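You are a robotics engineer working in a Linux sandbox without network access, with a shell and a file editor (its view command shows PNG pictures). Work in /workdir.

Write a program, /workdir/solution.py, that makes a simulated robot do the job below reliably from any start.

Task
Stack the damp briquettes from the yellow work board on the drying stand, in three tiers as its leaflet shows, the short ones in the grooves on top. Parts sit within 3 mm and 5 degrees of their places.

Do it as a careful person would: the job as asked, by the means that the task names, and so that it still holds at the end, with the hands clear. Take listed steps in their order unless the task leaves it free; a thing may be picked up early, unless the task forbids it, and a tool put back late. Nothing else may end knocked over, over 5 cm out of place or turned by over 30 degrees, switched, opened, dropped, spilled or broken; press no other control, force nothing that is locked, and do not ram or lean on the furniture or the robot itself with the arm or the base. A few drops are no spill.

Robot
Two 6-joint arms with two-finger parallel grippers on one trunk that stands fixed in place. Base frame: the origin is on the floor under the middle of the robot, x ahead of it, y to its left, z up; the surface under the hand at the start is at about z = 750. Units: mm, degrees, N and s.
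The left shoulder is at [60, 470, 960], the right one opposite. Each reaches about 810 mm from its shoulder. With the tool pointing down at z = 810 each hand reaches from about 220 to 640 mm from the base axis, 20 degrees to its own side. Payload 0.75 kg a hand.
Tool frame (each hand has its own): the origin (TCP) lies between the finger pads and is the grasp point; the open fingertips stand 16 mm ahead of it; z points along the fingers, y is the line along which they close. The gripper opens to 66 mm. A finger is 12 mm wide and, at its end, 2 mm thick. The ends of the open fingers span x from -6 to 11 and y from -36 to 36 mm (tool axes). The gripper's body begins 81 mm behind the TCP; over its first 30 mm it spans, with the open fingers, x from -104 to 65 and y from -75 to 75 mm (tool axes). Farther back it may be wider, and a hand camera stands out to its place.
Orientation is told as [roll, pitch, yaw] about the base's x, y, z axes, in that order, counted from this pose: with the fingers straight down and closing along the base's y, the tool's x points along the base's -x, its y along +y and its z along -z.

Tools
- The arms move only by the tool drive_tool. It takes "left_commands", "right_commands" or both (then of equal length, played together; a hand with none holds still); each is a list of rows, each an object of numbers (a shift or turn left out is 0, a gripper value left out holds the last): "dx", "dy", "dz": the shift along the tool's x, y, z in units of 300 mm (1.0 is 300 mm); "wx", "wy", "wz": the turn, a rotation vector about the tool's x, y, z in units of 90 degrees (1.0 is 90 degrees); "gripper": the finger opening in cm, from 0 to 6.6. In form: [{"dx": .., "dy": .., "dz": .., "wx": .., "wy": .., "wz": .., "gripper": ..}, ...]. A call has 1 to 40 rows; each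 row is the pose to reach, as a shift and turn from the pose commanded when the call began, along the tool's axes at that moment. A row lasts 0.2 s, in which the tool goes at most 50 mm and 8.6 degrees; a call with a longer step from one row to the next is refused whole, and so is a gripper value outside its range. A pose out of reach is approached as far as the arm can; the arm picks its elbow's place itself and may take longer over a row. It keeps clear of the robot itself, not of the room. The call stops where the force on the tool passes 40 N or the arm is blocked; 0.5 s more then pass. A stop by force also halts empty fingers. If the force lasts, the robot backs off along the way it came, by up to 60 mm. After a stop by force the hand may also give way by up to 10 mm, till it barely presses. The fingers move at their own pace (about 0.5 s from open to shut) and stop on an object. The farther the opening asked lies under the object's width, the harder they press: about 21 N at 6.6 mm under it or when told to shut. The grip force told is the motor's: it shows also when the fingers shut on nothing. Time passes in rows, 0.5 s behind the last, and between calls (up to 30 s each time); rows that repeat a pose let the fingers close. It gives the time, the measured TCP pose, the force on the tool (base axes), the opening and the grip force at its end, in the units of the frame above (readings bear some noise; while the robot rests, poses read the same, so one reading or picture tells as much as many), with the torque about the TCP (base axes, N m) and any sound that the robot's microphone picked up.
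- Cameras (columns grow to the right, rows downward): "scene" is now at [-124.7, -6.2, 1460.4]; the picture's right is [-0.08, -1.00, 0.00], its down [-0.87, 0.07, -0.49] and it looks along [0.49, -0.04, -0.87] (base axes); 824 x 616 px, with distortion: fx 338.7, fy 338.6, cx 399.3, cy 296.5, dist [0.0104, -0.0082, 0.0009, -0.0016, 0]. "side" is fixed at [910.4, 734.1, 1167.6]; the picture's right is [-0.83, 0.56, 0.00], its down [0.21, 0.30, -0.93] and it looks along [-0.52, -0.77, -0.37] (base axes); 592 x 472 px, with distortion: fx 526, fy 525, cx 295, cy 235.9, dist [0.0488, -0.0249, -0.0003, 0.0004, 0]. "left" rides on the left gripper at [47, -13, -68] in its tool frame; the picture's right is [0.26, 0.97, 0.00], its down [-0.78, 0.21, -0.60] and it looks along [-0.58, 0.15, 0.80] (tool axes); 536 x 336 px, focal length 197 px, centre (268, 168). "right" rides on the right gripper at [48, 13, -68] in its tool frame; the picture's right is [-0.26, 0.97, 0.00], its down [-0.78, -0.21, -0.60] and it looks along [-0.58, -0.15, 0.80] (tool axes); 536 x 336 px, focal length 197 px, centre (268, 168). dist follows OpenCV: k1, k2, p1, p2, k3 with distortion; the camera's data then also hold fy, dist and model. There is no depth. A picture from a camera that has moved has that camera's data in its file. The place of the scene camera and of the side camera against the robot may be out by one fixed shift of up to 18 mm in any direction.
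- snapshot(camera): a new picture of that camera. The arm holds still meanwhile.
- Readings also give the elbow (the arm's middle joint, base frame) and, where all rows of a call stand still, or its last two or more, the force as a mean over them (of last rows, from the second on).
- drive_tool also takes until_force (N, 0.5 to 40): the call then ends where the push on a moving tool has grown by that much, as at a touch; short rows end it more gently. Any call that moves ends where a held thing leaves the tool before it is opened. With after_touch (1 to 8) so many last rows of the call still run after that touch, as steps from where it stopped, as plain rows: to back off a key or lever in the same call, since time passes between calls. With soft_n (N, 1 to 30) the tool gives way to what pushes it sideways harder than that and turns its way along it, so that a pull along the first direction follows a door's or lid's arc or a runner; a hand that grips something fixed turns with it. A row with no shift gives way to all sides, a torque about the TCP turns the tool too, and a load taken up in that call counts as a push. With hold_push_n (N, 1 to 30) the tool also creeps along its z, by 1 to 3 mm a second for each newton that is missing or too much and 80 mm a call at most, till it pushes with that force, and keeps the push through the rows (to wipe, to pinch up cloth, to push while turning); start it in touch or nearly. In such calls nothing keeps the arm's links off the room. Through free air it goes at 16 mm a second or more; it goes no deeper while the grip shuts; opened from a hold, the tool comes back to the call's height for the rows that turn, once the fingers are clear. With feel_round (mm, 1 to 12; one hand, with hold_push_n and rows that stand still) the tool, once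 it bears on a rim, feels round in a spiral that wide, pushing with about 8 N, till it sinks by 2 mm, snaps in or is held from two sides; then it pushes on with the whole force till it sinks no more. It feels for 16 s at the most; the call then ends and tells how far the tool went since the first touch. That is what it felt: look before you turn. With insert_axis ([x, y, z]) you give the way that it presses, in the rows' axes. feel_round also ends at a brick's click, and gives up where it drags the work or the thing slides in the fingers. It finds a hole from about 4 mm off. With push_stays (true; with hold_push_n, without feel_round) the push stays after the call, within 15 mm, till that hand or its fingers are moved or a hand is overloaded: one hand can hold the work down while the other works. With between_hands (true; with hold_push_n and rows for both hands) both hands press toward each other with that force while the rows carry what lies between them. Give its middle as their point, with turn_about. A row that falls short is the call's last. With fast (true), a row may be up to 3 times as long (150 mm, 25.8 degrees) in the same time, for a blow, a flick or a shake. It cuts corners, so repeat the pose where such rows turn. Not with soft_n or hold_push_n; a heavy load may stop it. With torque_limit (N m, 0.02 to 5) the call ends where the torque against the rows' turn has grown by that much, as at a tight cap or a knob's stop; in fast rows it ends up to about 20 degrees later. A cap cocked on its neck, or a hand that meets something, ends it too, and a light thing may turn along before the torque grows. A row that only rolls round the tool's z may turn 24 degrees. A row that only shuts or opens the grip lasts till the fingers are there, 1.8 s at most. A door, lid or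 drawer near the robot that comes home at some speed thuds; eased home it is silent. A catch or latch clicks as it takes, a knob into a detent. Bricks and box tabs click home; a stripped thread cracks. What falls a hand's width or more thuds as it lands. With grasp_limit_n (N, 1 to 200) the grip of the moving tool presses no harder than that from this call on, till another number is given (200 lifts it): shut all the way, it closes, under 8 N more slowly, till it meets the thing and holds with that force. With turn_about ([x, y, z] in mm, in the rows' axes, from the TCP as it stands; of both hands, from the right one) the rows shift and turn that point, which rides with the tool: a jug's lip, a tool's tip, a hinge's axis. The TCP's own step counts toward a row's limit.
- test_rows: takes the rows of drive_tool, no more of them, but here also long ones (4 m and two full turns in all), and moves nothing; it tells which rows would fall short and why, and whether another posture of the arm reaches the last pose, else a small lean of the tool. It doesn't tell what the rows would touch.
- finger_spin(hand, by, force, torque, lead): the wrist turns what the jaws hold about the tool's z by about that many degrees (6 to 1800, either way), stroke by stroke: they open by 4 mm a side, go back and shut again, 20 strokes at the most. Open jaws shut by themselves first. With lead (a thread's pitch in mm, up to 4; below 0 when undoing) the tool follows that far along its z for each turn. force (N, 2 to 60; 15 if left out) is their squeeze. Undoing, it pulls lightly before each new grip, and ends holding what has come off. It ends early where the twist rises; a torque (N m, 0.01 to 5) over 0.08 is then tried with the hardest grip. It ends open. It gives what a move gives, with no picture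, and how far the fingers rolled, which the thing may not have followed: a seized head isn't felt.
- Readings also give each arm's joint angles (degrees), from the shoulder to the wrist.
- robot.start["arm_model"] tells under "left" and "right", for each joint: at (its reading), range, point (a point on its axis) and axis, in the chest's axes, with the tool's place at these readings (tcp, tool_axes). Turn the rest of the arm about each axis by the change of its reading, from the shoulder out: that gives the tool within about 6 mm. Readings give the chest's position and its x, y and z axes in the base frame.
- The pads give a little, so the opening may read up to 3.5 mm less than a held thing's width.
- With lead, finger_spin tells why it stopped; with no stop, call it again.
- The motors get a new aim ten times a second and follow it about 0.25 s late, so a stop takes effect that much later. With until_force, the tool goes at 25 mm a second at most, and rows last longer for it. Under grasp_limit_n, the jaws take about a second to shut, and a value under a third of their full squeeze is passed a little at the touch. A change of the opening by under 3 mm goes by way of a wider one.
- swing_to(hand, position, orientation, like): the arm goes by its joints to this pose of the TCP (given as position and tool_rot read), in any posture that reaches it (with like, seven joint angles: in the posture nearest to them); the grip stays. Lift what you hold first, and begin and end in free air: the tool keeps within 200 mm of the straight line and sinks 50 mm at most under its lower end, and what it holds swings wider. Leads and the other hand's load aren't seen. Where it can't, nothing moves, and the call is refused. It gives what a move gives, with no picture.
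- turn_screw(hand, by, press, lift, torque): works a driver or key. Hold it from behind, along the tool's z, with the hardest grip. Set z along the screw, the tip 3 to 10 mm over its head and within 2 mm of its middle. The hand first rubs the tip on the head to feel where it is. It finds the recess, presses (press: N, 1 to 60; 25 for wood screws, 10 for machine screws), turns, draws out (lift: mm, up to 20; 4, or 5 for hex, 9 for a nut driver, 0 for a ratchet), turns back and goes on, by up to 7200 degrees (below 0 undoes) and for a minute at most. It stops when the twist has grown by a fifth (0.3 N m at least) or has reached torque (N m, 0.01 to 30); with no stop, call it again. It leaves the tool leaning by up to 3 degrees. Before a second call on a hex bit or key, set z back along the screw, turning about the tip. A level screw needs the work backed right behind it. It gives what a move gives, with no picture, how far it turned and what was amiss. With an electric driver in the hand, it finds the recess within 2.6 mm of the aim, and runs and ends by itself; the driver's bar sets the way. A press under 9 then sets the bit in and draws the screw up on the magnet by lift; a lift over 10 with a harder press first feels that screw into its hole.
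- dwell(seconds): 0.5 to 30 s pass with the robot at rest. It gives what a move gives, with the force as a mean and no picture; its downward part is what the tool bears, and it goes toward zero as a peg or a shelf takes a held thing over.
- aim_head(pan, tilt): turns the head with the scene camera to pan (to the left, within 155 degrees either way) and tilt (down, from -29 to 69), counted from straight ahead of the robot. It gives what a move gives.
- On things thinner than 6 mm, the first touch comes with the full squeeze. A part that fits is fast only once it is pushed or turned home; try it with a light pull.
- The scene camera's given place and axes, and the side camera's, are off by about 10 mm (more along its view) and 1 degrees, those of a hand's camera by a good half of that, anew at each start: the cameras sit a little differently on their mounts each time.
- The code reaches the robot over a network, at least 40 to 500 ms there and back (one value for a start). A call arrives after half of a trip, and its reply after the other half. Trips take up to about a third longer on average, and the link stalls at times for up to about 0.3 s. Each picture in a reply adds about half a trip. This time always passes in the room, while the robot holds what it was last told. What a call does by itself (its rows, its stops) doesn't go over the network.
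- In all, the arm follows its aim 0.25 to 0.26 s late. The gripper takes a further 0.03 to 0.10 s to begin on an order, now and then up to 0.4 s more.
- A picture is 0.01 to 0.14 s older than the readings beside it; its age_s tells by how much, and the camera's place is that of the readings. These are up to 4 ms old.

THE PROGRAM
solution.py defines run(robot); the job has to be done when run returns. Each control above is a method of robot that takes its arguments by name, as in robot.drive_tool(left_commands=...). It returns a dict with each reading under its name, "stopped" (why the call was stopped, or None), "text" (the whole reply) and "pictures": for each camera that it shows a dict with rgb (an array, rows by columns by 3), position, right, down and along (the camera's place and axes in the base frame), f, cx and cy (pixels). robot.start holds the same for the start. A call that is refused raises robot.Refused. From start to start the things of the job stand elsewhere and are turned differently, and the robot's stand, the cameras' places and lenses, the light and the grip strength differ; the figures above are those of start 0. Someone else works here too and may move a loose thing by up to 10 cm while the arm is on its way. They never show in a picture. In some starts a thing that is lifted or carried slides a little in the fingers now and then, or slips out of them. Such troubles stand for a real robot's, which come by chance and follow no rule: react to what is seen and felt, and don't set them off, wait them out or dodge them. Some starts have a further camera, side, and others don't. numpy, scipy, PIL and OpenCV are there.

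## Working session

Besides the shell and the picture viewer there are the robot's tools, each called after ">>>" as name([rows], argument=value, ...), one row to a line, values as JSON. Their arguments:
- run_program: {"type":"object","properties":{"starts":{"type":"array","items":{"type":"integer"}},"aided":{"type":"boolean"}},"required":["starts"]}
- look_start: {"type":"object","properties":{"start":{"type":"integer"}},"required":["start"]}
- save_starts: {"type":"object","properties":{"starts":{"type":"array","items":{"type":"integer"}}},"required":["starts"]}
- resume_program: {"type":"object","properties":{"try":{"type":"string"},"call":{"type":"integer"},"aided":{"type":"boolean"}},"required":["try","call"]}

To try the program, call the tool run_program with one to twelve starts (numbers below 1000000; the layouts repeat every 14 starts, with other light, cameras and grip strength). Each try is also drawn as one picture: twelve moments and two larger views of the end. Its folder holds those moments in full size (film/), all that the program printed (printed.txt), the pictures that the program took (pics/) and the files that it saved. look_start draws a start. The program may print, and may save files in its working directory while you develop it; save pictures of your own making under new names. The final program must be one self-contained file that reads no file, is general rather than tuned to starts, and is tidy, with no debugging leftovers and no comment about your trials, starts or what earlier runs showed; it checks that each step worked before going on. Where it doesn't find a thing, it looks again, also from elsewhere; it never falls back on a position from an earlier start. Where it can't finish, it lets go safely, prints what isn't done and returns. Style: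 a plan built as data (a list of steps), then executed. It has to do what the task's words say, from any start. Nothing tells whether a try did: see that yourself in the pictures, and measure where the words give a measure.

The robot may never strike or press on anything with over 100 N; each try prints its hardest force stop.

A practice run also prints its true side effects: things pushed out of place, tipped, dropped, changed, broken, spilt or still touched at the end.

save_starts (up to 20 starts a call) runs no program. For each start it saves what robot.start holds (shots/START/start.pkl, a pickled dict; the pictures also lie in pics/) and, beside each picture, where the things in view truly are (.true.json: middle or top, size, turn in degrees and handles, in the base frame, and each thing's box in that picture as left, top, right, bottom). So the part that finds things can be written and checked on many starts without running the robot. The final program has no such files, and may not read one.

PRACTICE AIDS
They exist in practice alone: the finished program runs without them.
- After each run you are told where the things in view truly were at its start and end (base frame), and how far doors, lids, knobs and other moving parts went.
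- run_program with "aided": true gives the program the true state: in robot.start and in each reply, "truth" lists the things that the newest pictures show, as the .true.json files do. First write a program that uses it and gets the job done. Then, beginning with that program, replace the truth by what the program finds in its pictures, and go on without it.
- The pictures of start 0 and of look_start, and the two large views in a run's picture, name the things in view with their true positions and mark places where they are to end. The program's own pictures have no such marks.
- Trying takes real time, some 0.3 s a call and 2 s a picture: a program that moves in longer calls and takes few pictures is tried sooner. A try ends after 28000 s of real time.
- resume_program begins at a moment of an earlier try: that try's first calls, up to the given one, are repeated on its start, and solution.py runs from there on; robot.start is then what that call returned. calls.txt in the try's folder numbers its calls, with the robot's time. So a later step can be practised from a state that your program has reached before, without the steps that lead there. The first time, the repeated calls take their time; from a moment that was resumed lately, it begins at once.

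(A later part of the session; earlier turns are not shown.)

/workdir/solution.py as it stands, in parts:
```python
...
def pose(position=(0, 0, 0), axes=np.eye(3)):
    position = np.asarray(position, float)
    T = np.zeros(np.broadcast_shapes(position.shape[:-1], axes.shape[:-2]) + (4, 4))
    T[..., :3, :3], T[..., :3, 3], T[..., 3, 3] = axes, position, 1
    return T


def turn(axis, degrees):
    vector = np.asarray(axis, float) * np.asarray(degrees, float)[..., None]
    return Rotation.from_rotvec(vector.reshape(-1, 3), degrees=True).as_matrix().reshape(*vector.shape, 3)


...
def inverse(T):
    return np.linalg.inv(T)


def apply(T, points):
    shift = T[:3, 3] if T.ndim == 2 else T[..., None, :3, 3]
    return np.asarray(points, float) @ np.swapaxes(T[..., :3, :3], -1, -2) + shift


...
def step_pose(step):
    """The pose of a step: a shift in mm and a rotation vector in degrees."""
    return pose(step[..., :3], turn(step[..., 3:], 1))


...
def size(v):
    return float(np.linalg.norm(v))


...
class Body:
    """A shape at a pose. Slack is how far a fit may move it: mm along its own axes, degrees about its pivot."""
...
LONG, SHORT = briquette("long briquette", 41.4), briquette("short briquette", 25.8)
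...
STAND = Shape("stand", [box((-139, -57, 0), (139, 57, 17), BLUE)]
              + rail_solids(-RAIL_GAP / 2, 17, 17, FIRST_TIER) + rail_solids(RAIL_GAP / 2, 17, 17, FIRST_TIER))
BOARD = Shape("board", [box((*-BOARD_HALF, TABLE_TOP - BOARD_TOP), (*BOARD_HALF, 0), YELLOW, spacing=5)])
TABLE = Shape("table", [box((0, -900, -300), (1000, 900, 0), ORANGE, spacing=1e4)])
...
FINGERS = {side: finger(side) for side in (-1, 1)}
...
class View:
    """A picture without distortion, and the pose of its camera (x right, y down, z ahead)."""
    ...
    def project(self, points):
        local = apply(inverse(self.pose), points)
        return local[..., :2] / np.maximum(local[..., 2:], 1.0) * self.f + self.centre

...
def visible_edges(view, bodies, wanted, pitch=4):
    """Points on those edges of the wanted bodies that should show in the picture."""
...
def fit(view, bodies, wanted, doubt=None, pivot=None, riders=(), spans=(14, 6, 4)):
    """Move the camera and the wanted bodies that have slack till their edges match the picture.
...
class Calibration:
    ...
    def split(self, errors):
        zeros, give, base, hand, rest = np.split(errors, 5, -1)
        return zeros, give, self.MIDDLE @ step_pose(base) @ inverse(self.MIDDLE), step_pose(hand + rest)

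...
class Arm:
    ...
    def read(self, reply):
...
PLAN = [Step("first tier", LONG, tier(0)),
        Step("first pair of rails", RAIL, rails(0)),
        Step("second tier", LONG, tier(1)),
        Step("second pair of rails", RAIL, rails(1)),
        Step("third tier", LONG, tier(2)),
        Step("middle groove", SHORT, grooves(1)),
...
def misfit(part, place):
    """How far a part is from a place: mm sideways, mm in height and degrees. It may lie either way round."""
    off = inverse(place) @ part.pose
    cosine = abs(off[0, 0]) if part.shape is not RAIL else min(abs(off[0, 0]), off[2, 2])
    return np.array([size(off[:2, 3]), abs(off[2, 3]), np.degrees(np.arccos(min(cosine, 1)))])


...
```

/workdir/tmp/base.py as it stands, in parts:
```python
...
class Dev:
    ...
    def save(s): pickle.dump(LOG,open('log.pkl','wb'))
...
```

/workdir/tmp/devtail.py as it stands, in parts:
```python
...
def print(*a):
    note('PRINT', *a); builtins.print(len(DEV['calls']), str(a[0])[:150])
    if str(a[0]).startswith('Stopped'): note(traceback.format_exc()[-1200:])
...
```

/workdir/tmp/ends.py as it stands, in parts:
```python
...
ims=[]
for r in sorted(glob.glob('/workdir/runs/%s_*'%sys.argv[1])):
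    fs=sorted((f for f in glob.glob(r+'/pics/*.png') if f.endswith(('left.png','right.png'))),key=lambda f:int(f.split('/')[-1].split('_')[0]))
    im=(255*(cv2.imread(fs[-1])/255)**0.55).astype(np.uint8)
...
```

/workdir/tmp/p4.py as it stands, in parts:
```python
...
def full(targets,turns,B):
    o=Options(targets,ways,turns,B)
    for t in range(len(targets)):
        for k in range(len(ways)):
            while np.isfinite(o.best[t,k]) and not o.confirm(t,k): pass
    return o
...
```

```bash
cd /workdir; sed -n 1330,1868p solution.py
```

```text
        arm, body, cost, known = self.ways[way][0], self.targets[target], self.cost[target], self.known[target]
        if known[way, cost[way].argmin()]:
            return True
        rank = np.where(self.ways_of(arm) & ~known, cost, np.inf)
        rank[way] -= 1000
        some = np.unravel_index(np.argsort(rank, axis=None)[:min(30, np.isfinite(rank).sum())], rank.shape)
        cost[some] += crowding(arm, body.pose @ self.grips[some], self.openings[some[0]],
                               [b for b in self.bodies if b is not body])
        known[some], self.best[target] = True, cost.min(1)
        return False


def cheapest_chain(sources, spots, places):
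    """The holds of the cheapest way from a source to a place, with up to two stopovers, and its cost."""
    for _ in range(2000):
        to_go, onward = [places.best.min(0)], []
        for _ in range(2 if spots.targets else 0):
            onward.append((spots.best + to_go[-1]).min(1) + STOPOVER_COST)
            to_go.append(np.minimum(to_go[-1], (spots.best + onward[-1][:, None]).min(0)))
        totals = sources.best + to_go[-1]
        if not np.isfinite(totals.min()):
            break
        source, way = np.unravel_index(totals.argmin(), totals.shape)
        chain = [(sources, source, way)]
        for level in reversed(range(len(onward))):
            if to_go[level + 1][way] < to_go[level][way]:
                spot = (spots.best[:, way] + onward[level]).argmin()
                chain.append((spots, spot, way))
                way = (spots.best[spot] + to_go[level]).argmin()
                chain.append((spots, spot, way))
        chain.append((places, places.best[:, way].argmin(), way))
        if all(options.confirm(target, way) for options, target, way in chain[-1:] + chain[:-1]):
            return [options.hold(target, way) for options, target, way in chain], totals.min()
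    return None, np.inf


def free_spots(world, shape, bodies, lying=False, density=1):
    """Poses on the board where a part may be set down for a while."""
    x, y = BOARD_HALF - (25, 45)
    grid = np.mgrid[-x:x:8j * density + 1j, -y:y:14j * density + 1j, 0:1].reshape(3, -1).T
    stances = [pose(RADIUS * Z)] if shape is not RAIL else [ON_FEET, ON_SIDE] if lying else [ON_FEET]
    stances = [turned(Z, angle) @ T for T in stances for angle in range(0, 360 if T is ON_SIDE else 180, 30 // density)]
    poses = (world.board.pose @ pose(grid)[:, None] @ np.array(stances)).reshape(-1, 4, 4)
    if shape is RAIL:
        poses = poses[world.over_board(apply(poses, shape.hull.corners), -8).all(1)]
    others = [b for b in bodies if b.shape not in (BOARD, TABLE)]
    poses = poses[least_gaps(apply(poses, shape.probes[::3]), others) > 20]
    return [Body(shape, T) for T in poses]


def plan_transfer(world, arms, parts, targets, bodies):
    """The holds by which one of these parts gets to one of these targets, or None. A held part starts from the hand."""
    shape, holder = parts[0].shape, next((arm for arm in arms if arm.held is parts[0]), None)
    ways, rolls = [(arm, grip) for arm in arms for grip in GRIPS[shape]], shape is not RAIL
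    if holder is not None:
        firm = holder.grip_used.firm or (holder.grip_used.firm is not None and holder.width < 14.5)
        ways.append((holder, Grip(inverse(holder.in_hand), holder.width, holder.width + RELEASE_ROOM, 0, firm)))
    sources = Options(parts, ways, bodies, 55 * rolls)
    if holder is not None:
        sources.best[0] = np.r_[np.full(len(ways) - 1, np.inf), 0]
        sources.known[:] = True
    bodies = [b for b in bodies if len(parts) > 1 or b is not parts[0]]
    ends = Options(targets, ways, bodies, 35 * rolls)
    chain, cost = cheapest_chain(sources, Options([], ways, bodies, 0), ends)
    if cost > STOPOVER_COST + 3:
        spots = free_spots(world, shape, bodies, lying=not all(map(upright, parts)))
        chain, _ = cheapest_chain(sources, Options(spots, ways, bodies, 33 * rolls), ends)
    if chain is None and holder is not None:
        spots = [Body(shape, shifted(spot.pose, LET_FALL * Z)) for spot in free_spots(world, shape, bodies, True, 2)]
        chain, _ = cheapest_chain(sources, Options(spots, ways, bodies, 33 * rolls, LET_FALL), ends)
    return chain


# ---------------------------------------------------------------- the plan (places in the stand's frame)

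Step = namedtuple("Step", "name shape places")


def tier(k):
    return [pose((x * NOTCH_PITCH, 0, FIRST_TIER + k * TIER + RADIUS), turn(Z, 90)) for x in (-1.5, -0.5, 0.5, 1.5)]


def rails(k):
    return [pose((0, y * RAIL_GAP, FIRST_TIER + k * TIER)) for y in (-0.5, 0.5)]


def grooves(*numbers):
    rise = np.sqrt(2) * RADIUS * (1 + 1 / np.cos(np.radians(GROOVE_ROLL))) - NOTCH_PITCH / 2
    return [shifted(tier(2)[k], (NOTCH_PITCH / 2, 0, rise)) for k in numbers]


PLAN = [Step("first tier", LONG, tier(0)),
        Step("first pair of rails", RAIL, rails(0)),
        Step("second tier", LONG, tier(1)),
        Step("second pair of rails", RAIL, rails(1)),
        Step("third tier", LONG, tier(2)),
        Step("middle groove", SHORT, grooves(1)),
        Step("outer grooves", SHORT, grooves(0, 2))]

# ---------------------------------------------------------------- carrying it out

PARKING = {"left": pose((260, 620, 1080), DOWN), "right": pose((240, -620, 1100), DOWN)}
GAZES = [(5, 54), (18, 46), (-10, 62)]                      # the head's pan and tilt
PATIENCE = 16                                               # transfers in a row that may go without a part more stacked
SQUEEZE = {LONG: 16, SHORT: 16, RAIL: 200}                  # N; the damp ones are held gently
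ROUGH = np.array([1.2, 1.2, 1.5, 2.0, 2.0, 1.5])            # tolerances: mm along x, y, z and degrees about them
FINE = np.array([0.5, 0.5, 0.9, 0.8, 0.8, 0.4])
TWISTED = 10.0                                              # degrees that a part may turn in the hand on its way
CLEARANCE = {LONG: 1.6, SHORT: 2.0, RAIL: 1.0}              # parts are lined up this high, clear of what is below
SEATED = {LONG: (3.6, 3.5, 4), SHORT: (2.8, 4.5, 4), RAIL: (4, 4, 4)}     # the misfit that a part may show at first sight
CENTRED = 1.6                                               # mm that a long one may be off when it is measured closely
DISTURBED = (3.2, 4.5, 5)                                   # the misfit at which a stacked briquette is laid anew


def misfit(part, place):
    """How far a part is from a place: mm sideways, mm in height and degrees. It may lie either way round."""
    off = inverse(place) @ part.pose
    cosine = abs(off[0, 0]) if part.shape is not RAIL else min(abs(off[0, 0]), off[2, 2])
    return np.array([size(off[:2, 3]), abs(off[2, 3]), np.degrees(np.arccos(min(cosine, 1)))])


def level_of(part):
    """The height of a briquette's middle or of a rail's beam."""
    return part.at[2] + TIER * (part.shape is RAIL)


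class Job:
    def __init__(self, robot):
        self.robot, self.world, self.eye, self.carried = robot, None, None, None
        self.arms = [Arm(robot, name) for name in PARKING]

    # ------------------------------------------------------------ looking

    def scene_view(self):
        view = View(self.robot.snapshot(camera="scene")["pictures"]["scene"])
        view.pose = self.eye
        return view

    def survey(self):
        for arm in self.arms:
            self.park(arm)
        self.world.survey(self.scene_view(), held=[arm.held for arm in self.arms])

    def look(self, arm, spans, view=None):
        """Fit what is near the hand to a picture of its camera, which also tells where the hand truly is."""
        view = view or arm.snapshot()
        if not (self.match(arm, view, spans, 1) or self.match(arm, view, (30, 10, 4), 4)):
            raise Trouble(f"the {arm.name} hand's picture does not show what was expected")
        if arm.held is not None and (arm.grain is None or arm.grain.has_moved(view)):
            self.find_in_hand(arm, view)
        return view

    def match(self, arm, view, spans, leeway):
        """Tells whether the picture shows, on the whole, what is expected. Only then is it believed."""
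        world, tool, fingers = self.world, arm.tool, arm.fingers()
        near = [p for p in world.parts if size(p.at - tool[:3, 3]) < 240 and p is not arm.held]
        wanted = [world.stand, world.board] + world.give_slack(near)
        before, view.pose, world.board.slack = [body.pose for body in wanted], tool @ arm.mount, FLAT / 4
        step, doubt = fit(view, world.bodies + fingers, wanted, arm.calibration.tool_doubt(arm.joints) * leeway, tool,
                          fingers + [p for p in world.parts if p is arm.held], spans)
        world.board.slack = None
        credit = sum((body.support - 0.6) * body.seen for body in wanted if body is world.stand or body.place is not None)
        matched = credit + max((world.board.support - 0.6) * world.board.seen, -5) > -6
        for body, T in zip(wanted, before):
            if not matched or body.support < 0.5:
                body.pose = T
        if matched:
            arm.calibration.correct(arm.joints, step, doubt)
        if arm.held is not None:
            arm.held.pose = arm.tool @ arm.in_hand
        return matched

    def find_in_hand(self, arm, view):
        """See how the held part sits between the fingers. If it has shifted there, seek it farther afield."""
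        part, bodies, firm = arm.held, self.world.bodies + arm.fingers(), arm.grip_used.firm
        start, (closing, tcp) = part.pose, inverse(arm.in_hand)[:3, 1::2].T
        view.pose, part.pivot = arm.tool @ arm.mount, pose(tcp * (part.shape is RAIL))
        part.slack = np.r_[2.5 - 2.1 * np.abs(closing), (0.8 if firm else 3) + 2.2 * np.abs(closing)]
        part.slack[3] *= 1 if part.shape is RAIL else 0.001
        fit(view, bodies, [part], spans=(10, 5, 4))
        if part.support < 0.7:
            moves = [np.zeros(6)] + [np.r_[way * mm, 0 * X] for way in (np.cross(closing, Z), Z) for mm in (-12, -6, 6, 12)]
            if abs(closing[0]) < 0.5:
                moves += [np.r_[0 * X, closing * degrees] for degrees in (-30, -20, -10, 10, 20, 30)]
            if part.shape is RAIL and not firm:
                moves += [np.r_[0 * X, X * degrees] for degrees in (-36, -24, -12, 12, 24, 36)]
            rivals = [Body(part.shape, start @ part.pivot @ step_pose(move) @ inverse(part.pivot)) for move in moves]
            for rival in rivals:
                rival.pivot, rival.slack = part.pivot, part.slack * (1.5 if firm else 2.5)
            choose(view, bodies, part, rivals, (20, 10, 5, 4), lead=8)
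        if part.shape is SHORT:
            clear = part.support > (0.55 if size(part.at - start[:3, 3]) < 3 else 0.72) and part.seen > 42
        else:
            clear = part.support > 0.45 and part.seen > 12
        if not clear:
            part.pose = start
        arm.in_hand = inverse(arm.tool) @ part.pose
        arm.grain = Grain(view, part, arm.fingers()) if clear and part.shape is SHORT else None

    @staticmethod
    def in_doubt(arm):
        """Whether it is unclear how the part sits in the hand. Over the stack, a short one hardly has an outline."""
        part = arm.held
        return arm.grain is None if part.shape is SHORT else (part.support - 0.45) * part.seen < -3

    def identify(self, arm, view, part):
        """Make sure from close by whether a briquette is long or short, or whether a rail stands or lies."""
        rivals = [Body(RAIL, T) for T in part.twins] if part.shape is RAIL else [
            Body(shape, part.pose @ pose(X * mm)) for shape in (LONG, SHORT) for mm in (-15.5, 15.5)]
        if rivals and not self.world.on_stand(part):
            choose(view, self.world.bodies + arm.fingers(), part, self.world.give_slack(rivals), (22, 8, 4), lead=5)

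    def peek(self, point):
        """Look at a point from close by, with the camera of the nearer hand."""
        arm = min(self.arms, key=lambda a: size(a.linkage.shoulder - point))
        self.clear_way_for(arm)
        self.go(arm, viewpoint(arm, point, 160, self.world.bodies), OPEN)
        return arm, self.look(arm, (14, 6, 4))

    def search(self, shape):
        """Look over the work area with the hands' cameras till one more loose part of this shape is found."""
        world, known = self.world, len(self.world.loose(shape))
        doubtful = [p.at for p in world.loose() if shape is not RAIL and world.missing(p.shape) < 0]
        grid = [(x, y, 30) for y in (0, 230, -230, -420) for x in (60, 230, -110)]
        for point in world.last_seen[shape][-1:] + doubtful + list(apply(world.board.pose, grid)):
            try:
                arm, view = self.peek(point)
            except Trouble:
                continue
            for part in [p for p in world.loose() if p.shape is not RAIL and p.seen > 30]:
                self.identify(arm, view, part)
            if len(world.loose(shape)) <= known:
                world.add_new(view, arm.fingers())
            if len(world.loose(shape)) > known:
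                return
        if not world.loose(shape):
            raise Trouble(f"no further {shape.name} is to be seen")

    @staticmethod
    def sight_fingers(arm, view, known):
        """Place a hand's camera by the fingers' outline. At first it may be far off along its line of sight."""
        fingers, start, finds = arm.fingers(), view.pose, []
        for ahead in (0,) if known else (0, -12, 12, -24, 24):
            view.pose = start @ pose(ahead * Z)
            fit(view, fingers, fingers, np.diag([5, 5, 5, 0.4, 0.4, 0.4]) ** 2 / (1 + 3 * known), spans=(45, 14, 6, 4))
            finds.append((np.mean([finger.support for finger in fingers]), view.pose))
        support, view.pose = max(finds, key=lambda find: find[0])
        return support > 0.675

    def calibrate(self, arm):
        """Find the camera on the hand by the fingers, and the hand in the world by the stand."""
        world, good = self.world, 0
        for distance, opening in ((190, OPEN), (120, 36), (240, 50), (160, OPEN), (200, 36), (140, 50)):
            self.go(arm, viewpoint(arm, world.stand.at, distance, world.bodies), opening)
            view = arm.snapshot()
            if not self.sight_fingers(arm, view, good):
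                continue
            arm.mount = inverse(arm.tool) @ view.pose
            if not good:
                arm.calibration = Calibration(arm.linkage)
                view.pose, doubt = arm.tool @ arm.mount, arm.calibration.tool_doubt(arm.joints)
                arm.calibration.correct(arm.joints, align(view, world.bodies + arm.fingers(), doubt, arm.tool), doubt)
            matched = self.match(arm, view, (14, 6, 4), 1)
            good = good + 1 if matched and world.stand.seen > 100 and world.stand.support > 0.7 else 0
            if good == 2:
                return self.park(arm)
        raise Trouble(f"the {arm.name} hand's camera does not find the stand")

    # ------------------------------------------------------------ moving

    def go(self, arm, joints, opening=None):
        obstacles = [b for b in self.world.bodies if b is not arm.held]
        arm.travel(route(arm, joints, obstacles, max(arm.width, opening or 0)), opening)

    def park(self, arm):
        joints = arm.linkage.solve(PARKING[arm.name])
        if np.abs(arm.joints - joints).max() > 5:
            self.go(arm, joints)

    def clear_way_for(self, arm):
        for other in self.arms:
            if other is not arm:
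                self.park(other)

    def get_ready(self):
        """Park the hands, find the work and calibrate the hands. If that fails, look again with the head turned."""
        for arm in self.arms:
            here = arm.linkage.forward(arm.joints)
            above = shifted(here, Z * max(PARKING[arm.name][2, 3] - here[2, 3], 0))
            arm.travel([arm.linkage.solve(T, 30) for T in (above, PARKING[arm.name])], OPEN)
            arm.take_aim()
        for pan, tilt in GAZES:
            try:
                self.robot.aim_head(pan=pan, tilt=tilt)
                view = View(self.robot.snapshot(camera="scene")["pictures"]["scene"])
                self.world, self.eye = World(view), view.pose
                for arm in self.arms:
                    self.calibrate(arm)
                return
            except Trouble as trouble:
                print(trouble)
                self.finish()
        raise Trouble("the work cannot be made out")

    def take(self, hold):
        """Look at a part from above. If the hold still reaches it, close in, grip, lift and see how it sits."""
        world, arm, grip, part = self.world, hold.arm, hold.grip, hold.target
        shape, stance = part.shape, upright(part)

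        def tool(back):
            return part.pose @ hold.turn @ grip.pose @ pose(-back * Z)

        self.clear_way_for(arm)
        self.go(arm, arm.calibration.solve(tool(75)), grip.opening)
        for back, spans in ((34, (22, 8, 4)), (3, (10, 5, 4))):
            view = self.look(arm, spans)
            if back > 30:
                self.identify(arm, view, part)
            if not world.borne_out(part):
                world.forget(part)
                world.mirages.append(part.at)
            if part not in world.parts or part.shape is not shape or upright(part) != stance:
                raise Trouble(f"the {shape.name} is not where it seemed to be")
            if not arm.reaches(tool(0)):
                return
            arm.close_in(tool(back))
        arm.settle(tool(0), ROUGH)
        arm.grip(0, SQUEEZE[shape])
        if abs(arm.width - grip.width + 1) > (4 if grip.firm else 7):
            arm.grip(grip.opening)
            arm.glide(tool(60))
            raise Trouble(f"the fingers did not close properly on the {shape.name}")
        arm.held, arm.in_hand, arm.grip_used, arm.grain = part, inverse(grip.pose), grip, None
        self.carried, part.twins = part, []
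        arm.glide(shifted(arm.tool, 30 * Z))
        self.look(arm, (14, 6, 4))
        if self.in_doubt(arm):
            self.go(arm, arm.calibration.solve(shifted(arm.tool, 50 * Z)))
            self.look(arm, (14, 6, 4))

    def put(self, hold):
        """Bring the held part over its target, line it up by eye, lower it, let go and see how it sits."""
        arm, part, target, planned = hold.arm, hold.arm.held, hold.target, hold.arm.in_hand
        on_pegs = part.shape is RAIL and target.place is not None
        last, tolerance = 19.0 if on_pegs else CLEARANCE[part.shape], ROUGH if target.place is None else FINE

        def tool(above):
            return shifted(target.pose, above * Z) @ hold.turn @ inverse(arm.in_hand)

        def look(spans):
            self.look(arm, spans)
            if target.place is not None and self.in_doubt(arm):
                arm.grip_used = arm.grip_used._replace(firm=None)
                raise Slid(f"it is not clear how the {part.shape.name} sits in the hand")
            if size(step_between(planned, arm.in_hand)[3:]) > TWISTED:
                raise Slid(f"the {part.shape.name} has turned in the hand")

        self.go(arm, arm.calibration.solve(tool(last + 28)))
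        look((12, 5, 4))
        arm.close_in(tool(last + 4))
        for leeway in np.linspace(1.4, 2.6, 7):
            arm.settle(tool(last), tolerance)
            look((6, 4))
            if (np.abs(step_between(arm.tool, tool(last))) > leeway * tolerance).any():
                continue
            if not on_pegs:
                break
            arm.glide(tool(-3), pace=6, free=False)
            self.look(arm, (10, 5, 4))
            if (misfit(part, target.pose) < (2.5, 2.5, 2)).all():
                break
            arm.glide(tool(last + 4), free=False)
        else:
            raise Trouble(f"the {part.shape.name} could not be brought home")
        self.release(arm)
        view = self.look(arm, (10, 5, 4))
        if target.place is not None:
            self.check_seat(arm, view, part, target)

    def check_seat(self, arm, view, part, target):
        """Count a part as stacked if it is seen in its place. A long one is measured again, as resting in its notches."""
        seated = self.world.borne_out(part) and (misfit(part, target.pose) < SEATED[part.shape]).all()
        if seated and part.shape is not SHORT:
            part.pose, part.place = target.pose, target.place
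        if seated and part.shape is LONG:
            fit(view, self.world.bodies + arm.fingers(), self.world.give_slack([part]), spans=(10, 5, 4))
            seated = misfit(part, target.pose)[0] < CENTRED
        part.place = target.place if seated else None
        if not seated:
            raise Trouble(f"the {part.shape.name} does not sit in its place")

    def release(self, arm):
        part, arm.held, self.carried = arm.held, None, None
        part.pose = part.pose if part.shape is RAIL else shifted(levelled(part.pose), -CLEARANCE[part.shape] * Z)
        if not self.world.on_stand(part):
            part.pose = shifted(part.pose, -room_below(part, self.world.bodies) * Z)
        arm.grip(arm.width + RELEASE_ROOM)
        arm.glide(arm.tool @ pose(-40 * Z))

    # ------------------------------------------------------------ the steps

    def open_places(self, step):
        places = [Body(step.shape, self.world.stand.pose @ place, place) for place in step.places]
        return [p for p in places if not any(part.place is p.place for part in self.world.parts)]

    def plan(self, parts, targets, bodies=None):
        return plan_transfer(self.world, self.arms, parts, targets, bodies or self.world.bodies)

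    def carry(self, chain, targets):
        """Do the first stage of a chain. It is planned anew once the part has been seen from close by or in the hand."""
        for _ in range(3):
            if chain is not None and self.carried is None:
                self.attempt(self.take, chain[0])
                chain = self.plan([chain[0].target], targets)
        if chain is None or self.carried is None:
            raise Trouble(f"no hand can bring the {targets[0].shape.name} there")
        self.attempt(self.put, chain[1])

    @staticmethod
    def attempt(action, hold):
        """Take or put. If that fails, the same hold is less likely to be chosen again."""
        try:
            action(hold)
        except Trouble as trouble:
            if not isinstance(trouble, Slid):
                hold.arm.mishaps.append(hold.target.pose @ hold.turn @ hold.grip.pose)
            raise

    def make_room(self, parts, places):
        """Set aside a loose part that is in the way of those that are wanted."""
        world = self.world
        chain = self.plan(parts, places, [b for b in world.bodies if b not in world.loose()])
        if chain is None:
            raise Trouble(f"no hand reaches a {parts[0].shape.name}")

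        def hindrance(body):
            return sum(min(crowding(h.arm, (h.target.pose @ h.turn @ h.grip.pose)[None], [h.grip.opening], [body])[0], 50)
                       + max(22 - gaps(apply(h.target.pose, h.target.shape.probes), [body]).min(), 0) for h in chain)

        blocker = max((p for p in world.loose() if p is not chain[0].target), key=hindrance, default=None)
        spots = [s for s in free_spots(world, blocker.shape, world.bodies)[::5] if not hindrance(s)] if blocker else []
        if not spots:
            raise Trouble(f"there is no room to handle a {parts[0].shape.name}")
        self.carry(self.plan([blocker], spots), spots)

    def transfer(self, step):
        """Bring one part to a place of the step, or at least nearer to that."""
        world = self.world
        if self.carried is None and world.missing(RAIL) > 0:     # an unseen rail would easily be knocked over
            self.search(RAIL)
        astray = [self.carried] if self.carried else sorted(filter(world.on_stand, world.loose()), key=level_of)[-1:]
        others = [part for part in world.loose() if part not in astray]
        targets = [place for place in self.open_places(step) if all(size(part.at - place.at) > 30 for part in others)]
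        if astray and (astray[0].shape is not step.shape or not targets):
            targets = free_spots(world, astray[0].shape, world.bodies)
        elif not world.loose(step.shape):
            self.search(step.shape)
        parts = astray or world.loose(step.shape)
        chain = self.plan(parts, targets)
        if chain is None and not astray:
            self.peek(parts[0].at)
            chain = self.plan(parts, targets)
        if chain is None and not astray:
            self.make_room(parts, targets)
        else:
            self.carry(chain, targets)

    def inspect(self):
        """An uncovered briquette that was seen out of its place loses that, and so do the short ones on it."""
        stacked = [p for p in self.world.parts if p.place is not None]
        top = max((level_of(p) for p in stacked if p.shape is not SHORT), default=0)
        for part in [p for p in stacked if p.shape is not RAIL and level_of(p) > top - 10 and p.seen > 25]:
            if part.place is not None and (misfit(part, self.world.stand.pose @ part.place) > DISTURBED).any():
                print(f"a {part.shape.name} has been pushed out of its place")
                for other in stacked:
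                    if other is part or (size(other.at - part.at) < 45 and other.at[2] > part.at[2] + 10):
                        other.place = None

    def note_loss(self):
        """If the carried part has left the hand, it is expected straight below on the stand, or sought anew."""
        part, world = self.carried, self.world
        if part is not None and all(arm.held is None for arm in self.arms):
            part.pose, self.carried = shifted(part.pose, -room_below(part, world.bodies) * Z), None
            if not world.on_stand(part):
                world.forget(part)

    def to_do(self):
        return [step for step in PLAN if self.world is None or self.open_places(step)]

    def stack(self):
        """Work on the first step with an open place, till there is none. Give up when that gets nowhere."""
        most = idle = troubles = 0
        while steps := self.to_do():
            try:
                if self.carried is None or troubles % 3 == 2:
                    self.survey()
                self.transfer(steps[0])
                troubles = 0
            except (Trouble, self.robot.Refused) as trouble:
                print(f"{steps[0].name}: {trouble}")
                self.note_loss()
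                troubles += 1
            self.inspect()
            stacked = len(self.world.parts) - len(self.world.loose())
            most, idle = max(most, stacked), 0 if stacked > most else idle + 1
            if idle > PATIENCE:
                raise Trouble(f"the {steps[0].name} makes no headway")

    def set_down(self, arm):
        """Put the held part on a free spot of the board, or else on whatever is straight below it."""
        for _ in range(3):
            with contextlib.suppress(Trouble):
                if arm.held is not None:
                    spots = free_spots(self.world, arm.held.shape, self.world.bodies)
                    self.carry(self.plan([arm.held], spots), spots)
        if arm.held is not None:
            arm.glide(shifted(arm.tool, (3 - room_below(arm.held, self.world.bodies)) * Z), free=False)
            self.release(arm)

    def finish(self):
        """Set down what is still held, and take the hands away."""
        for arm in self.arms if self.world else ():
            for action in (self.set_down, self.park):
                try:
                    action(arm)
                except (Trouble, self.robot.Refused) as trouble:
                    print(trouble)


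def run(robot):
    job = Job(robot)
    try:
        job.get_ready()
        job.stack()
    except Exception as trouble:
        print(f"Stopped: {trouble}.")
    job.finish()
    left = ", ".join(step.name for step in job.to_do())
    print(f"Not done: {left}." if left else "All briquettes are stacked.")
```

```bash
cd /workdir; tail -42 runs/026_start400/calls.txt | cut -c1-170; cat runs/026_start400/pics/644_right.json | head -c 900; echo; ls shots | tr '\n' ' '; ls runs/026_start400/pics | head; nproc
```

```text
559 1042.9 s drive_tool
560 1043.3 s snapshot
561 1045.7 s drive_tool
562 1046.9 s drive_tool
563 1048.9 s drive_tool
564 1050.8 s drive_tool
565 1051.1 s snapshot
566 1055.5 s drive_tool
567 1055.7 s snapshot
568 1058.2 s drive_tool
569 1059.3 s drive_tool
570 1059.6 s snapshot
571 1061.4 s drive_tool
572 1063.6 s drive_tool
573 1063.9 s snapshot
574 1068.3 s drive_tool
575 1071.9 s drive_tool
576 1072.2 s snapshot
577 1078.4 s drive_tool
578 1082.2 s drive_tool
579 1082.5 s snapshot
580 1085.1 s drive_tool
581 1085.3 s snapshot
582 1087.5 s drive_tool
583 1088.7 s drive_tool
584 1089.9 s drive_tool
585 1091.8 s drive_tool
586 1093.6 s drive_tool
587 1093.9 s snapshot
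588 1098.4 s drive_tool
589 1102.3 s drive_tool
590 1102.6 s snapshot
591 1105.1 s drive_tool
592 1106.3 s drive_tool
593 1107.5 s drive_tool
594 1108.7 s drive_tool
595 1108.9 s snapshot
596 1110.7 s drive_tool
597 1112.9 s drive_tool
598 1113.2 s snapshot
599 1118.1 s drive_tool
600 1122.1 s drive_tool
{"position": [326.3, 105.5, 1064.5], "right": [0.9605, -0.2641, -0.0881], "down": [-0.2454, -0.9526, 0.18], "along": [-0.1314, -0.1513, -0.9797], "f": 197.0, "cx": 268.0, "cy": 168.0, "age_s": 0.026}
0 1 10 11 12 13 2 3 4 5 6 7 8 9 000_left.json
000_left.png
000_right.json
000_right.png
000_scene.json
000_scene.png
000_side.json
000_side.png
009_scene.json
009_scene.png
2
```

```bash
cd /workdir; cat > tmp/meas.py <<'EOF'
# offline measure of the shorts from the last hand picture of each try
import sys, glob, json
from PIL import Image
exec(open('/workdir/solution.py').read())
np.set_printoptions(linewidth=200, suppress=True, precision=1)
def stand_of(st):
    T = {}
    for f in glob.glob(f'/workdir/shots/{st % 14}/pics/000_*.true.json'):
        for t in json.load(open(f))['things']: T[(t['name'], tuple(t['centre']))] = t
    r0 = min(k[1] for k in T if 'rail' in k[0])
    return r0[0] - 104, r0[1]
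def load(f):
    d = json.load(open(f[:-4] + '.json')); d['rgb'] = np.array(Image.open(f).convert('RGB')); return View(d)
ims = []
for r in sorted(glob.glob('/workdir/runs/%s_*' % sys.argv[1])):
    st = int(r.split('start')[1]); sx, sy = stand_of(st)
    fs = sorted((f for f in glob.glob(r + '/pics/*.png') if f.endswith(('left.png', 'right.png'))), key=lambda f: int(f.split('/')[-1].split('_')[0]))
    S = pose((sx, sy, 759), turn(Z, -90))
    best = None
    for trial in range(10):
        view = load(fs[-1]); raw = view.rgb
        stand, board, table = Body(STAND, S), Body(BOARD, pose((sx + 95, sy, 759))), Body(TABLE, pose((sx - 110, sy, 750)))
        parts = [Body(s.shape, S @ p, p) for s in PLAN for p in s.places]
        hand = 'left' if fs[-1].endswith('left.png') else 'right'
        sg = 1 if hand == 'left' else -1
        mount = pose((47, -13 * sg, -68), Rotation.from_matrix(np.array([[0.26 * sg, .97, 0], [-.78, .21 * sg, -.6], [-.58, .15 * sg, .8]]).T).as_matrix())
        tool = view.pose @ inverse(mount)
        fingers = [Body(FINGERS[s], tool @ pose(Y * s * 30)) for s in (-1, 1)]
        rng = np.random.default_rng(trial)
        if trial:
            c = tool @ step_pose(rng.normal(0, 1, 6) * (6, 6, 4, 2, 2, 2)) @ inverse(tool)
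            view.pose = c @ view.pose; tool = c @ tool
            for b in fingers: b.pose = c @ b.pose
        bodies = [stand, board, table] + parts + fingers
        wanted = [stand] + [p for p in parts if p.shape is not SHORT]
        fit(view, bodies, wanted, np.diag([12, 12, 8, 3, 3, 3]) ** 2., tool, fingers, (40, 20, 10, 6))
        for p in wanted:
            if p.shape is LONG: p.slack = np.array([1.2, .5, .3, .01, .3, 1])
        fit(view, bodies, wanted, np.diag([3, 3, 3, 1, 1, 1]) ** 2., tool, fingers, (8, 5, 4))
        score = sum((2 * b.support - 1) * b.seen for b in wanted)
        if best is None or score > best[0]: best = (score, view, bodies, wanted, parts)
    score, view, bodies, wanted, parts = best
    shorts = [p for p in parts if p.shape is SHORT]
    k = 3
    im = cv2.resize((255 * (np.array(Image.open(fs[-1]).convert('RGB')) / 255) ** .55).astype(np.uint8), None, fx=k, fy=k, interpolation=cv2.INTER_CUBIC)
    def dots(which, colour):
        e = visible_edges(view, bodies, which, pitch=4)
        for p in e.pixel:
            q = (p + .5) * k - .5; cv2.circle(im, (int(q[0] * 8), int(q[1] * 8)), 10, colour, -1, cv2.LINE_AA, 3)
    dots(wanted, (0, 255, 0))
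    for s in shorts:     # the ends of the ideal short, and 3 mm beyond
        for off, col in ((0, (0, 255, 255)), (3, (255, 0, 255))):
            for end in (-1, 1):
                a = np.radians(np.arange(-50, 51, 20))
                pts = np.c_[np.full(len(a), end * (25.8 + off)), 15 * np.sin(a), 15 * np.cos(a)]
                for p in view.project(apply(s.pose, pts)):
                    q = (p + .5) * k - .5; cv2.circle(im, (int(q[0] * 8), int(q[1] * 8)), 10, col, -1, cv2.LINE_AA, 3)
    out = []
    for s in shorts:
        s.slack = np.array([5, 2, 2, .01, 2, 4.])
    fit(view, bodies, shorts, spans=(8, 5, 4))
    for s in sorted(shorts, key=lambda s: size(s.at - view.pose[:3, 3])):
        out.append('%s %.1fd (%.0f%%/%.0f)' % ((inverse(S @ s.place) @ s.pose)[:3, 3], misfit(s, S @ s.place)[2], 100 * s.support, s.seen))
    print(st, hand, 'score %.0f of %.0f' % (score, sum(b.seen for b in wanted)), ' ; '.join(out), flush=True)
    c = int(view.project(apply(S, (0, 0, 170)))[0] * k)
    im = im[:, max(c - 270, 0):max(c - 270, 0) + 540].copy(); cv2.putText(im, str(st), (5, 30), 0, 1, (255, 255, 255), 2); ims.append(im)
for j in range(0, len(ims), 3):
    Image.fromarray(np.hstack(ims[j:j + 3])).save('/workdir/tmp/ms%d.png' % (j // 3))
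EOF
time python3 tmp/meas.py 026
```

```text
400 right score 239 of 301 [ 0.9 -0.4 -0.3] 0.6d (80%/34) ; [ 1.1  0.6 -0.3] 0.3d (55%/29) ; [ 1.2  0.3 -0.1] 0.2d (66%/26)
401 right score 230 of 290 [ 0.6 -0.2  0.3] 0.2d (81%/32) ; [ 0.6  0.4 -0.3] 0.0d (60%/30) ; [ 0.7  0.5 -0.3] 0.7d (72%/27)
402 left score 166 of 201 [-1.7  0.5  1. ] 0.2d (87%/34) ; [-0.3 -0.3  0.7] 0.3d (77%/17) ; [-1.2  0.2 -0. ] 0.4d (100%/23)
403 left score 179 of 239 [-0.3  0.   0.4] 0.4d (57%/33) ; [-0.2 -0.   0.1] 0.3d (82%/22) ; [-0.7  0.1  0.1] 0.5d (98%/20)
404 right score 189 of 225 [ 0.4  0.1 -0.1] 0.0d (67%/35) ; [ 0.3  0.6 -0.4] 0.1d (66%/34) ; [ 0.8  0.4 -0.5] 0.5d (81%/28)
405 left score 137 of 183 [ 0.8 -0.3  0.7] 0.4d (64%/34) ; [ 0.7 -0.3  0.5] 0.4d (81%/24) ; [-0.1  0.1  0.3] 0.7d (93%/23)
406 left score 171 of 220 [-1.1  0.3  0.9] 1.4d (89%/32) ; [-0.3  0.3 -0.4] 0.1d (82%/20) ; [-0.4 -0.4  1. ] 0.4d (98%/25)
407 left score 220 of 292 [-1.5 -0.6  0.7] 0.5d (62%/36) ; [-1.5  0.3 -0. ] 0.8d (87%/30) ; [-0.7 -0.3  0.5] 0.2d (91%/23)
408 left score 175 of 199 [-0.3  0.3  0.9] 0.3d (79%/31) ; [0.1 0.2 0.2] 0.1d (85%/16) ; [-1.3 -0.1  0.5] 0.5d (95%/23)
409 left score 212 of 255 [-0.3  0.7  0.1] 0.3d (58%/34) ; [-0.   0.   0.3] 0.4d (85%/24) ; [-0.2 -0.1  0.5] 0.4d (91%/24)
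410 left score 181 of 230 [-0.2  0.4  0.2] 1.0d (82%/33) ; [ 0.4 -0.4  0.7] 0.0d (84%/18) ; [0.3 0.1 0. ] 0.2d (96%/21)
411 left score 149 of 201 [-0.7  0.7  0.4] 0.5d (69%/34) ; [-1.4  0.6  0. ] 0.2d (89%/22) ; [-0.3 -0.6  1. ] 0.4d (98%/24)
real	2m0.736s
user	3m49.931s
sys	0m0.759s
```

View /workdir/tmp/ms0.png

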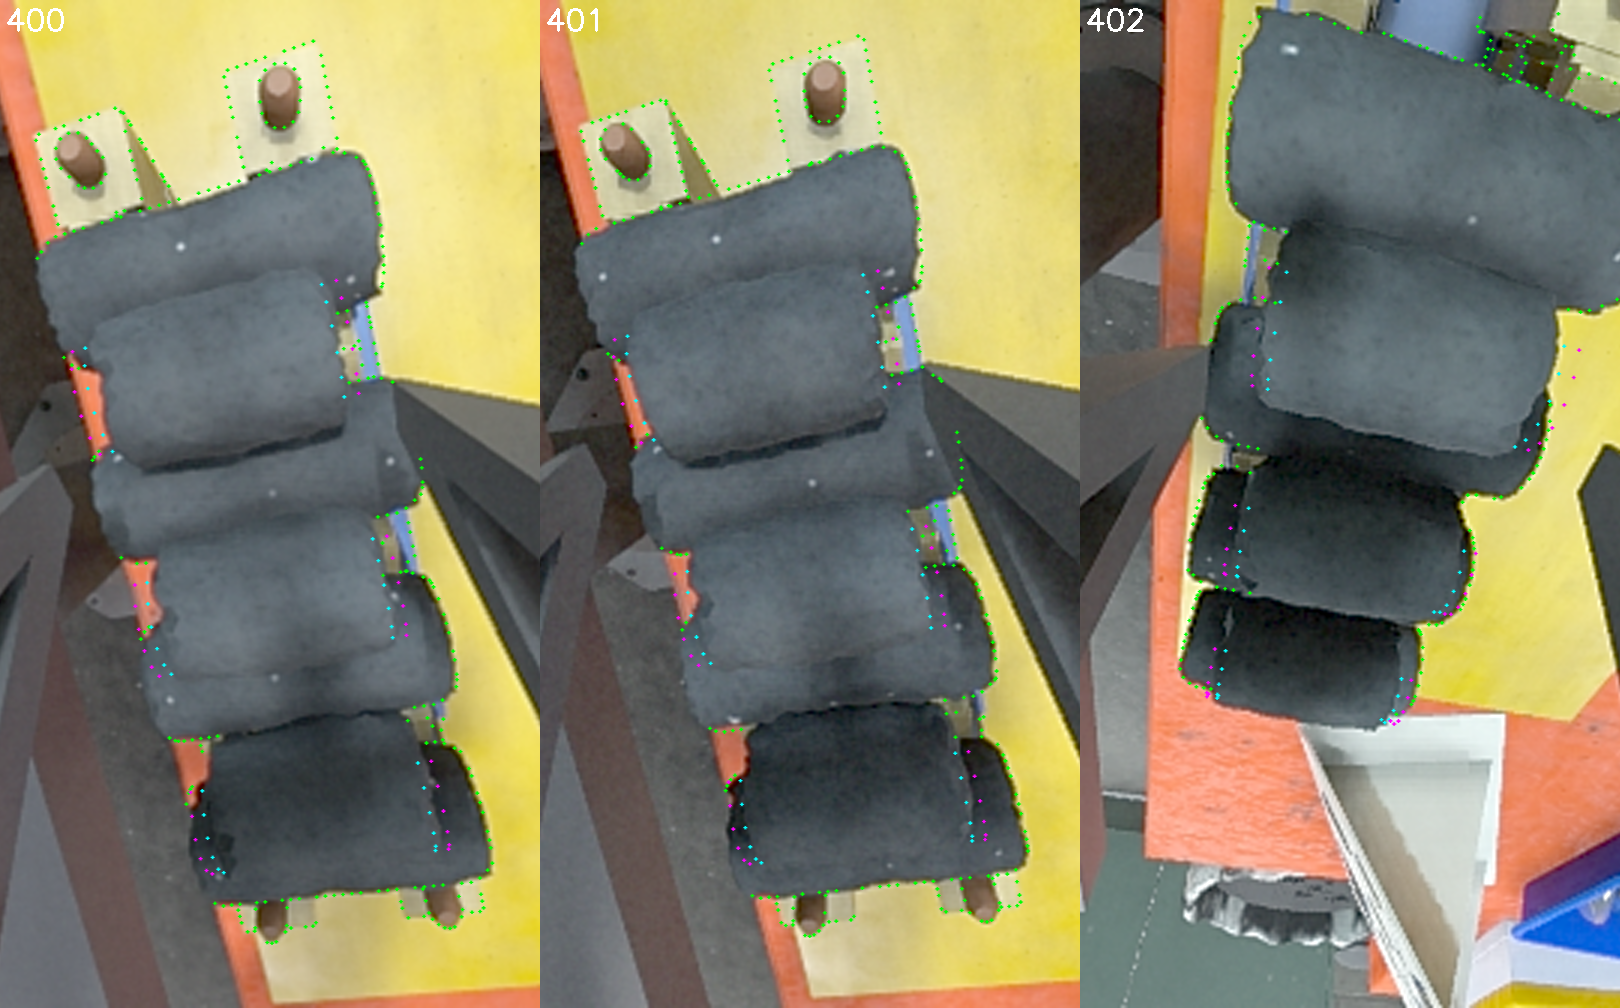

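View /workdir/tmp/ms2.png

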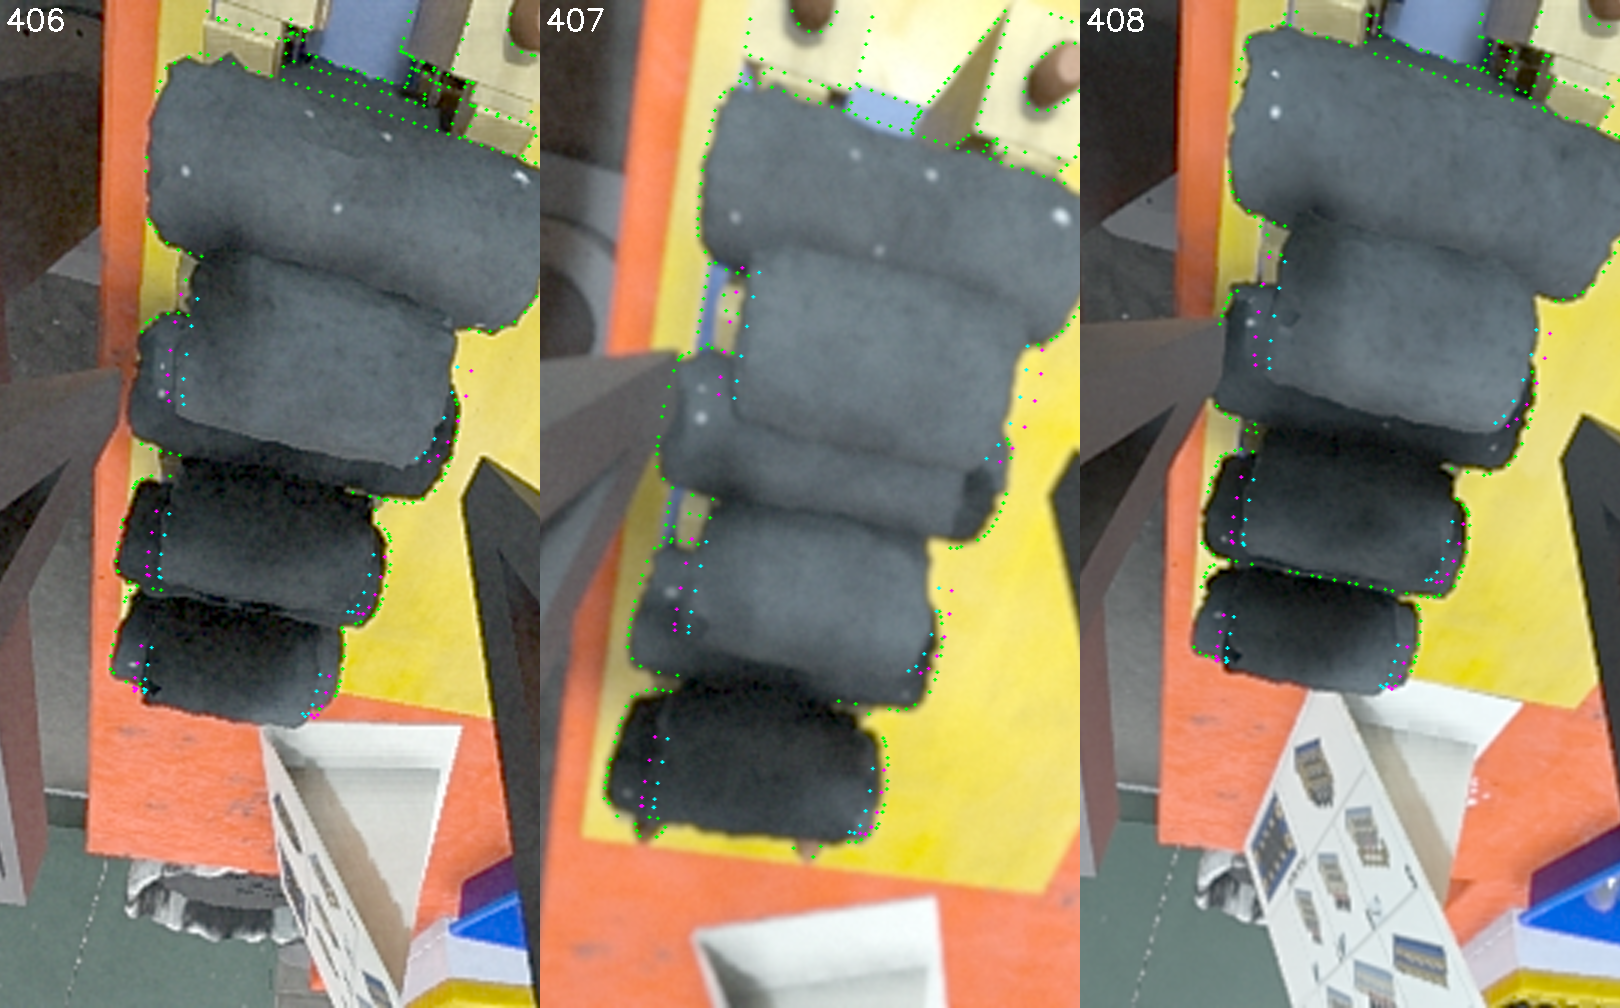

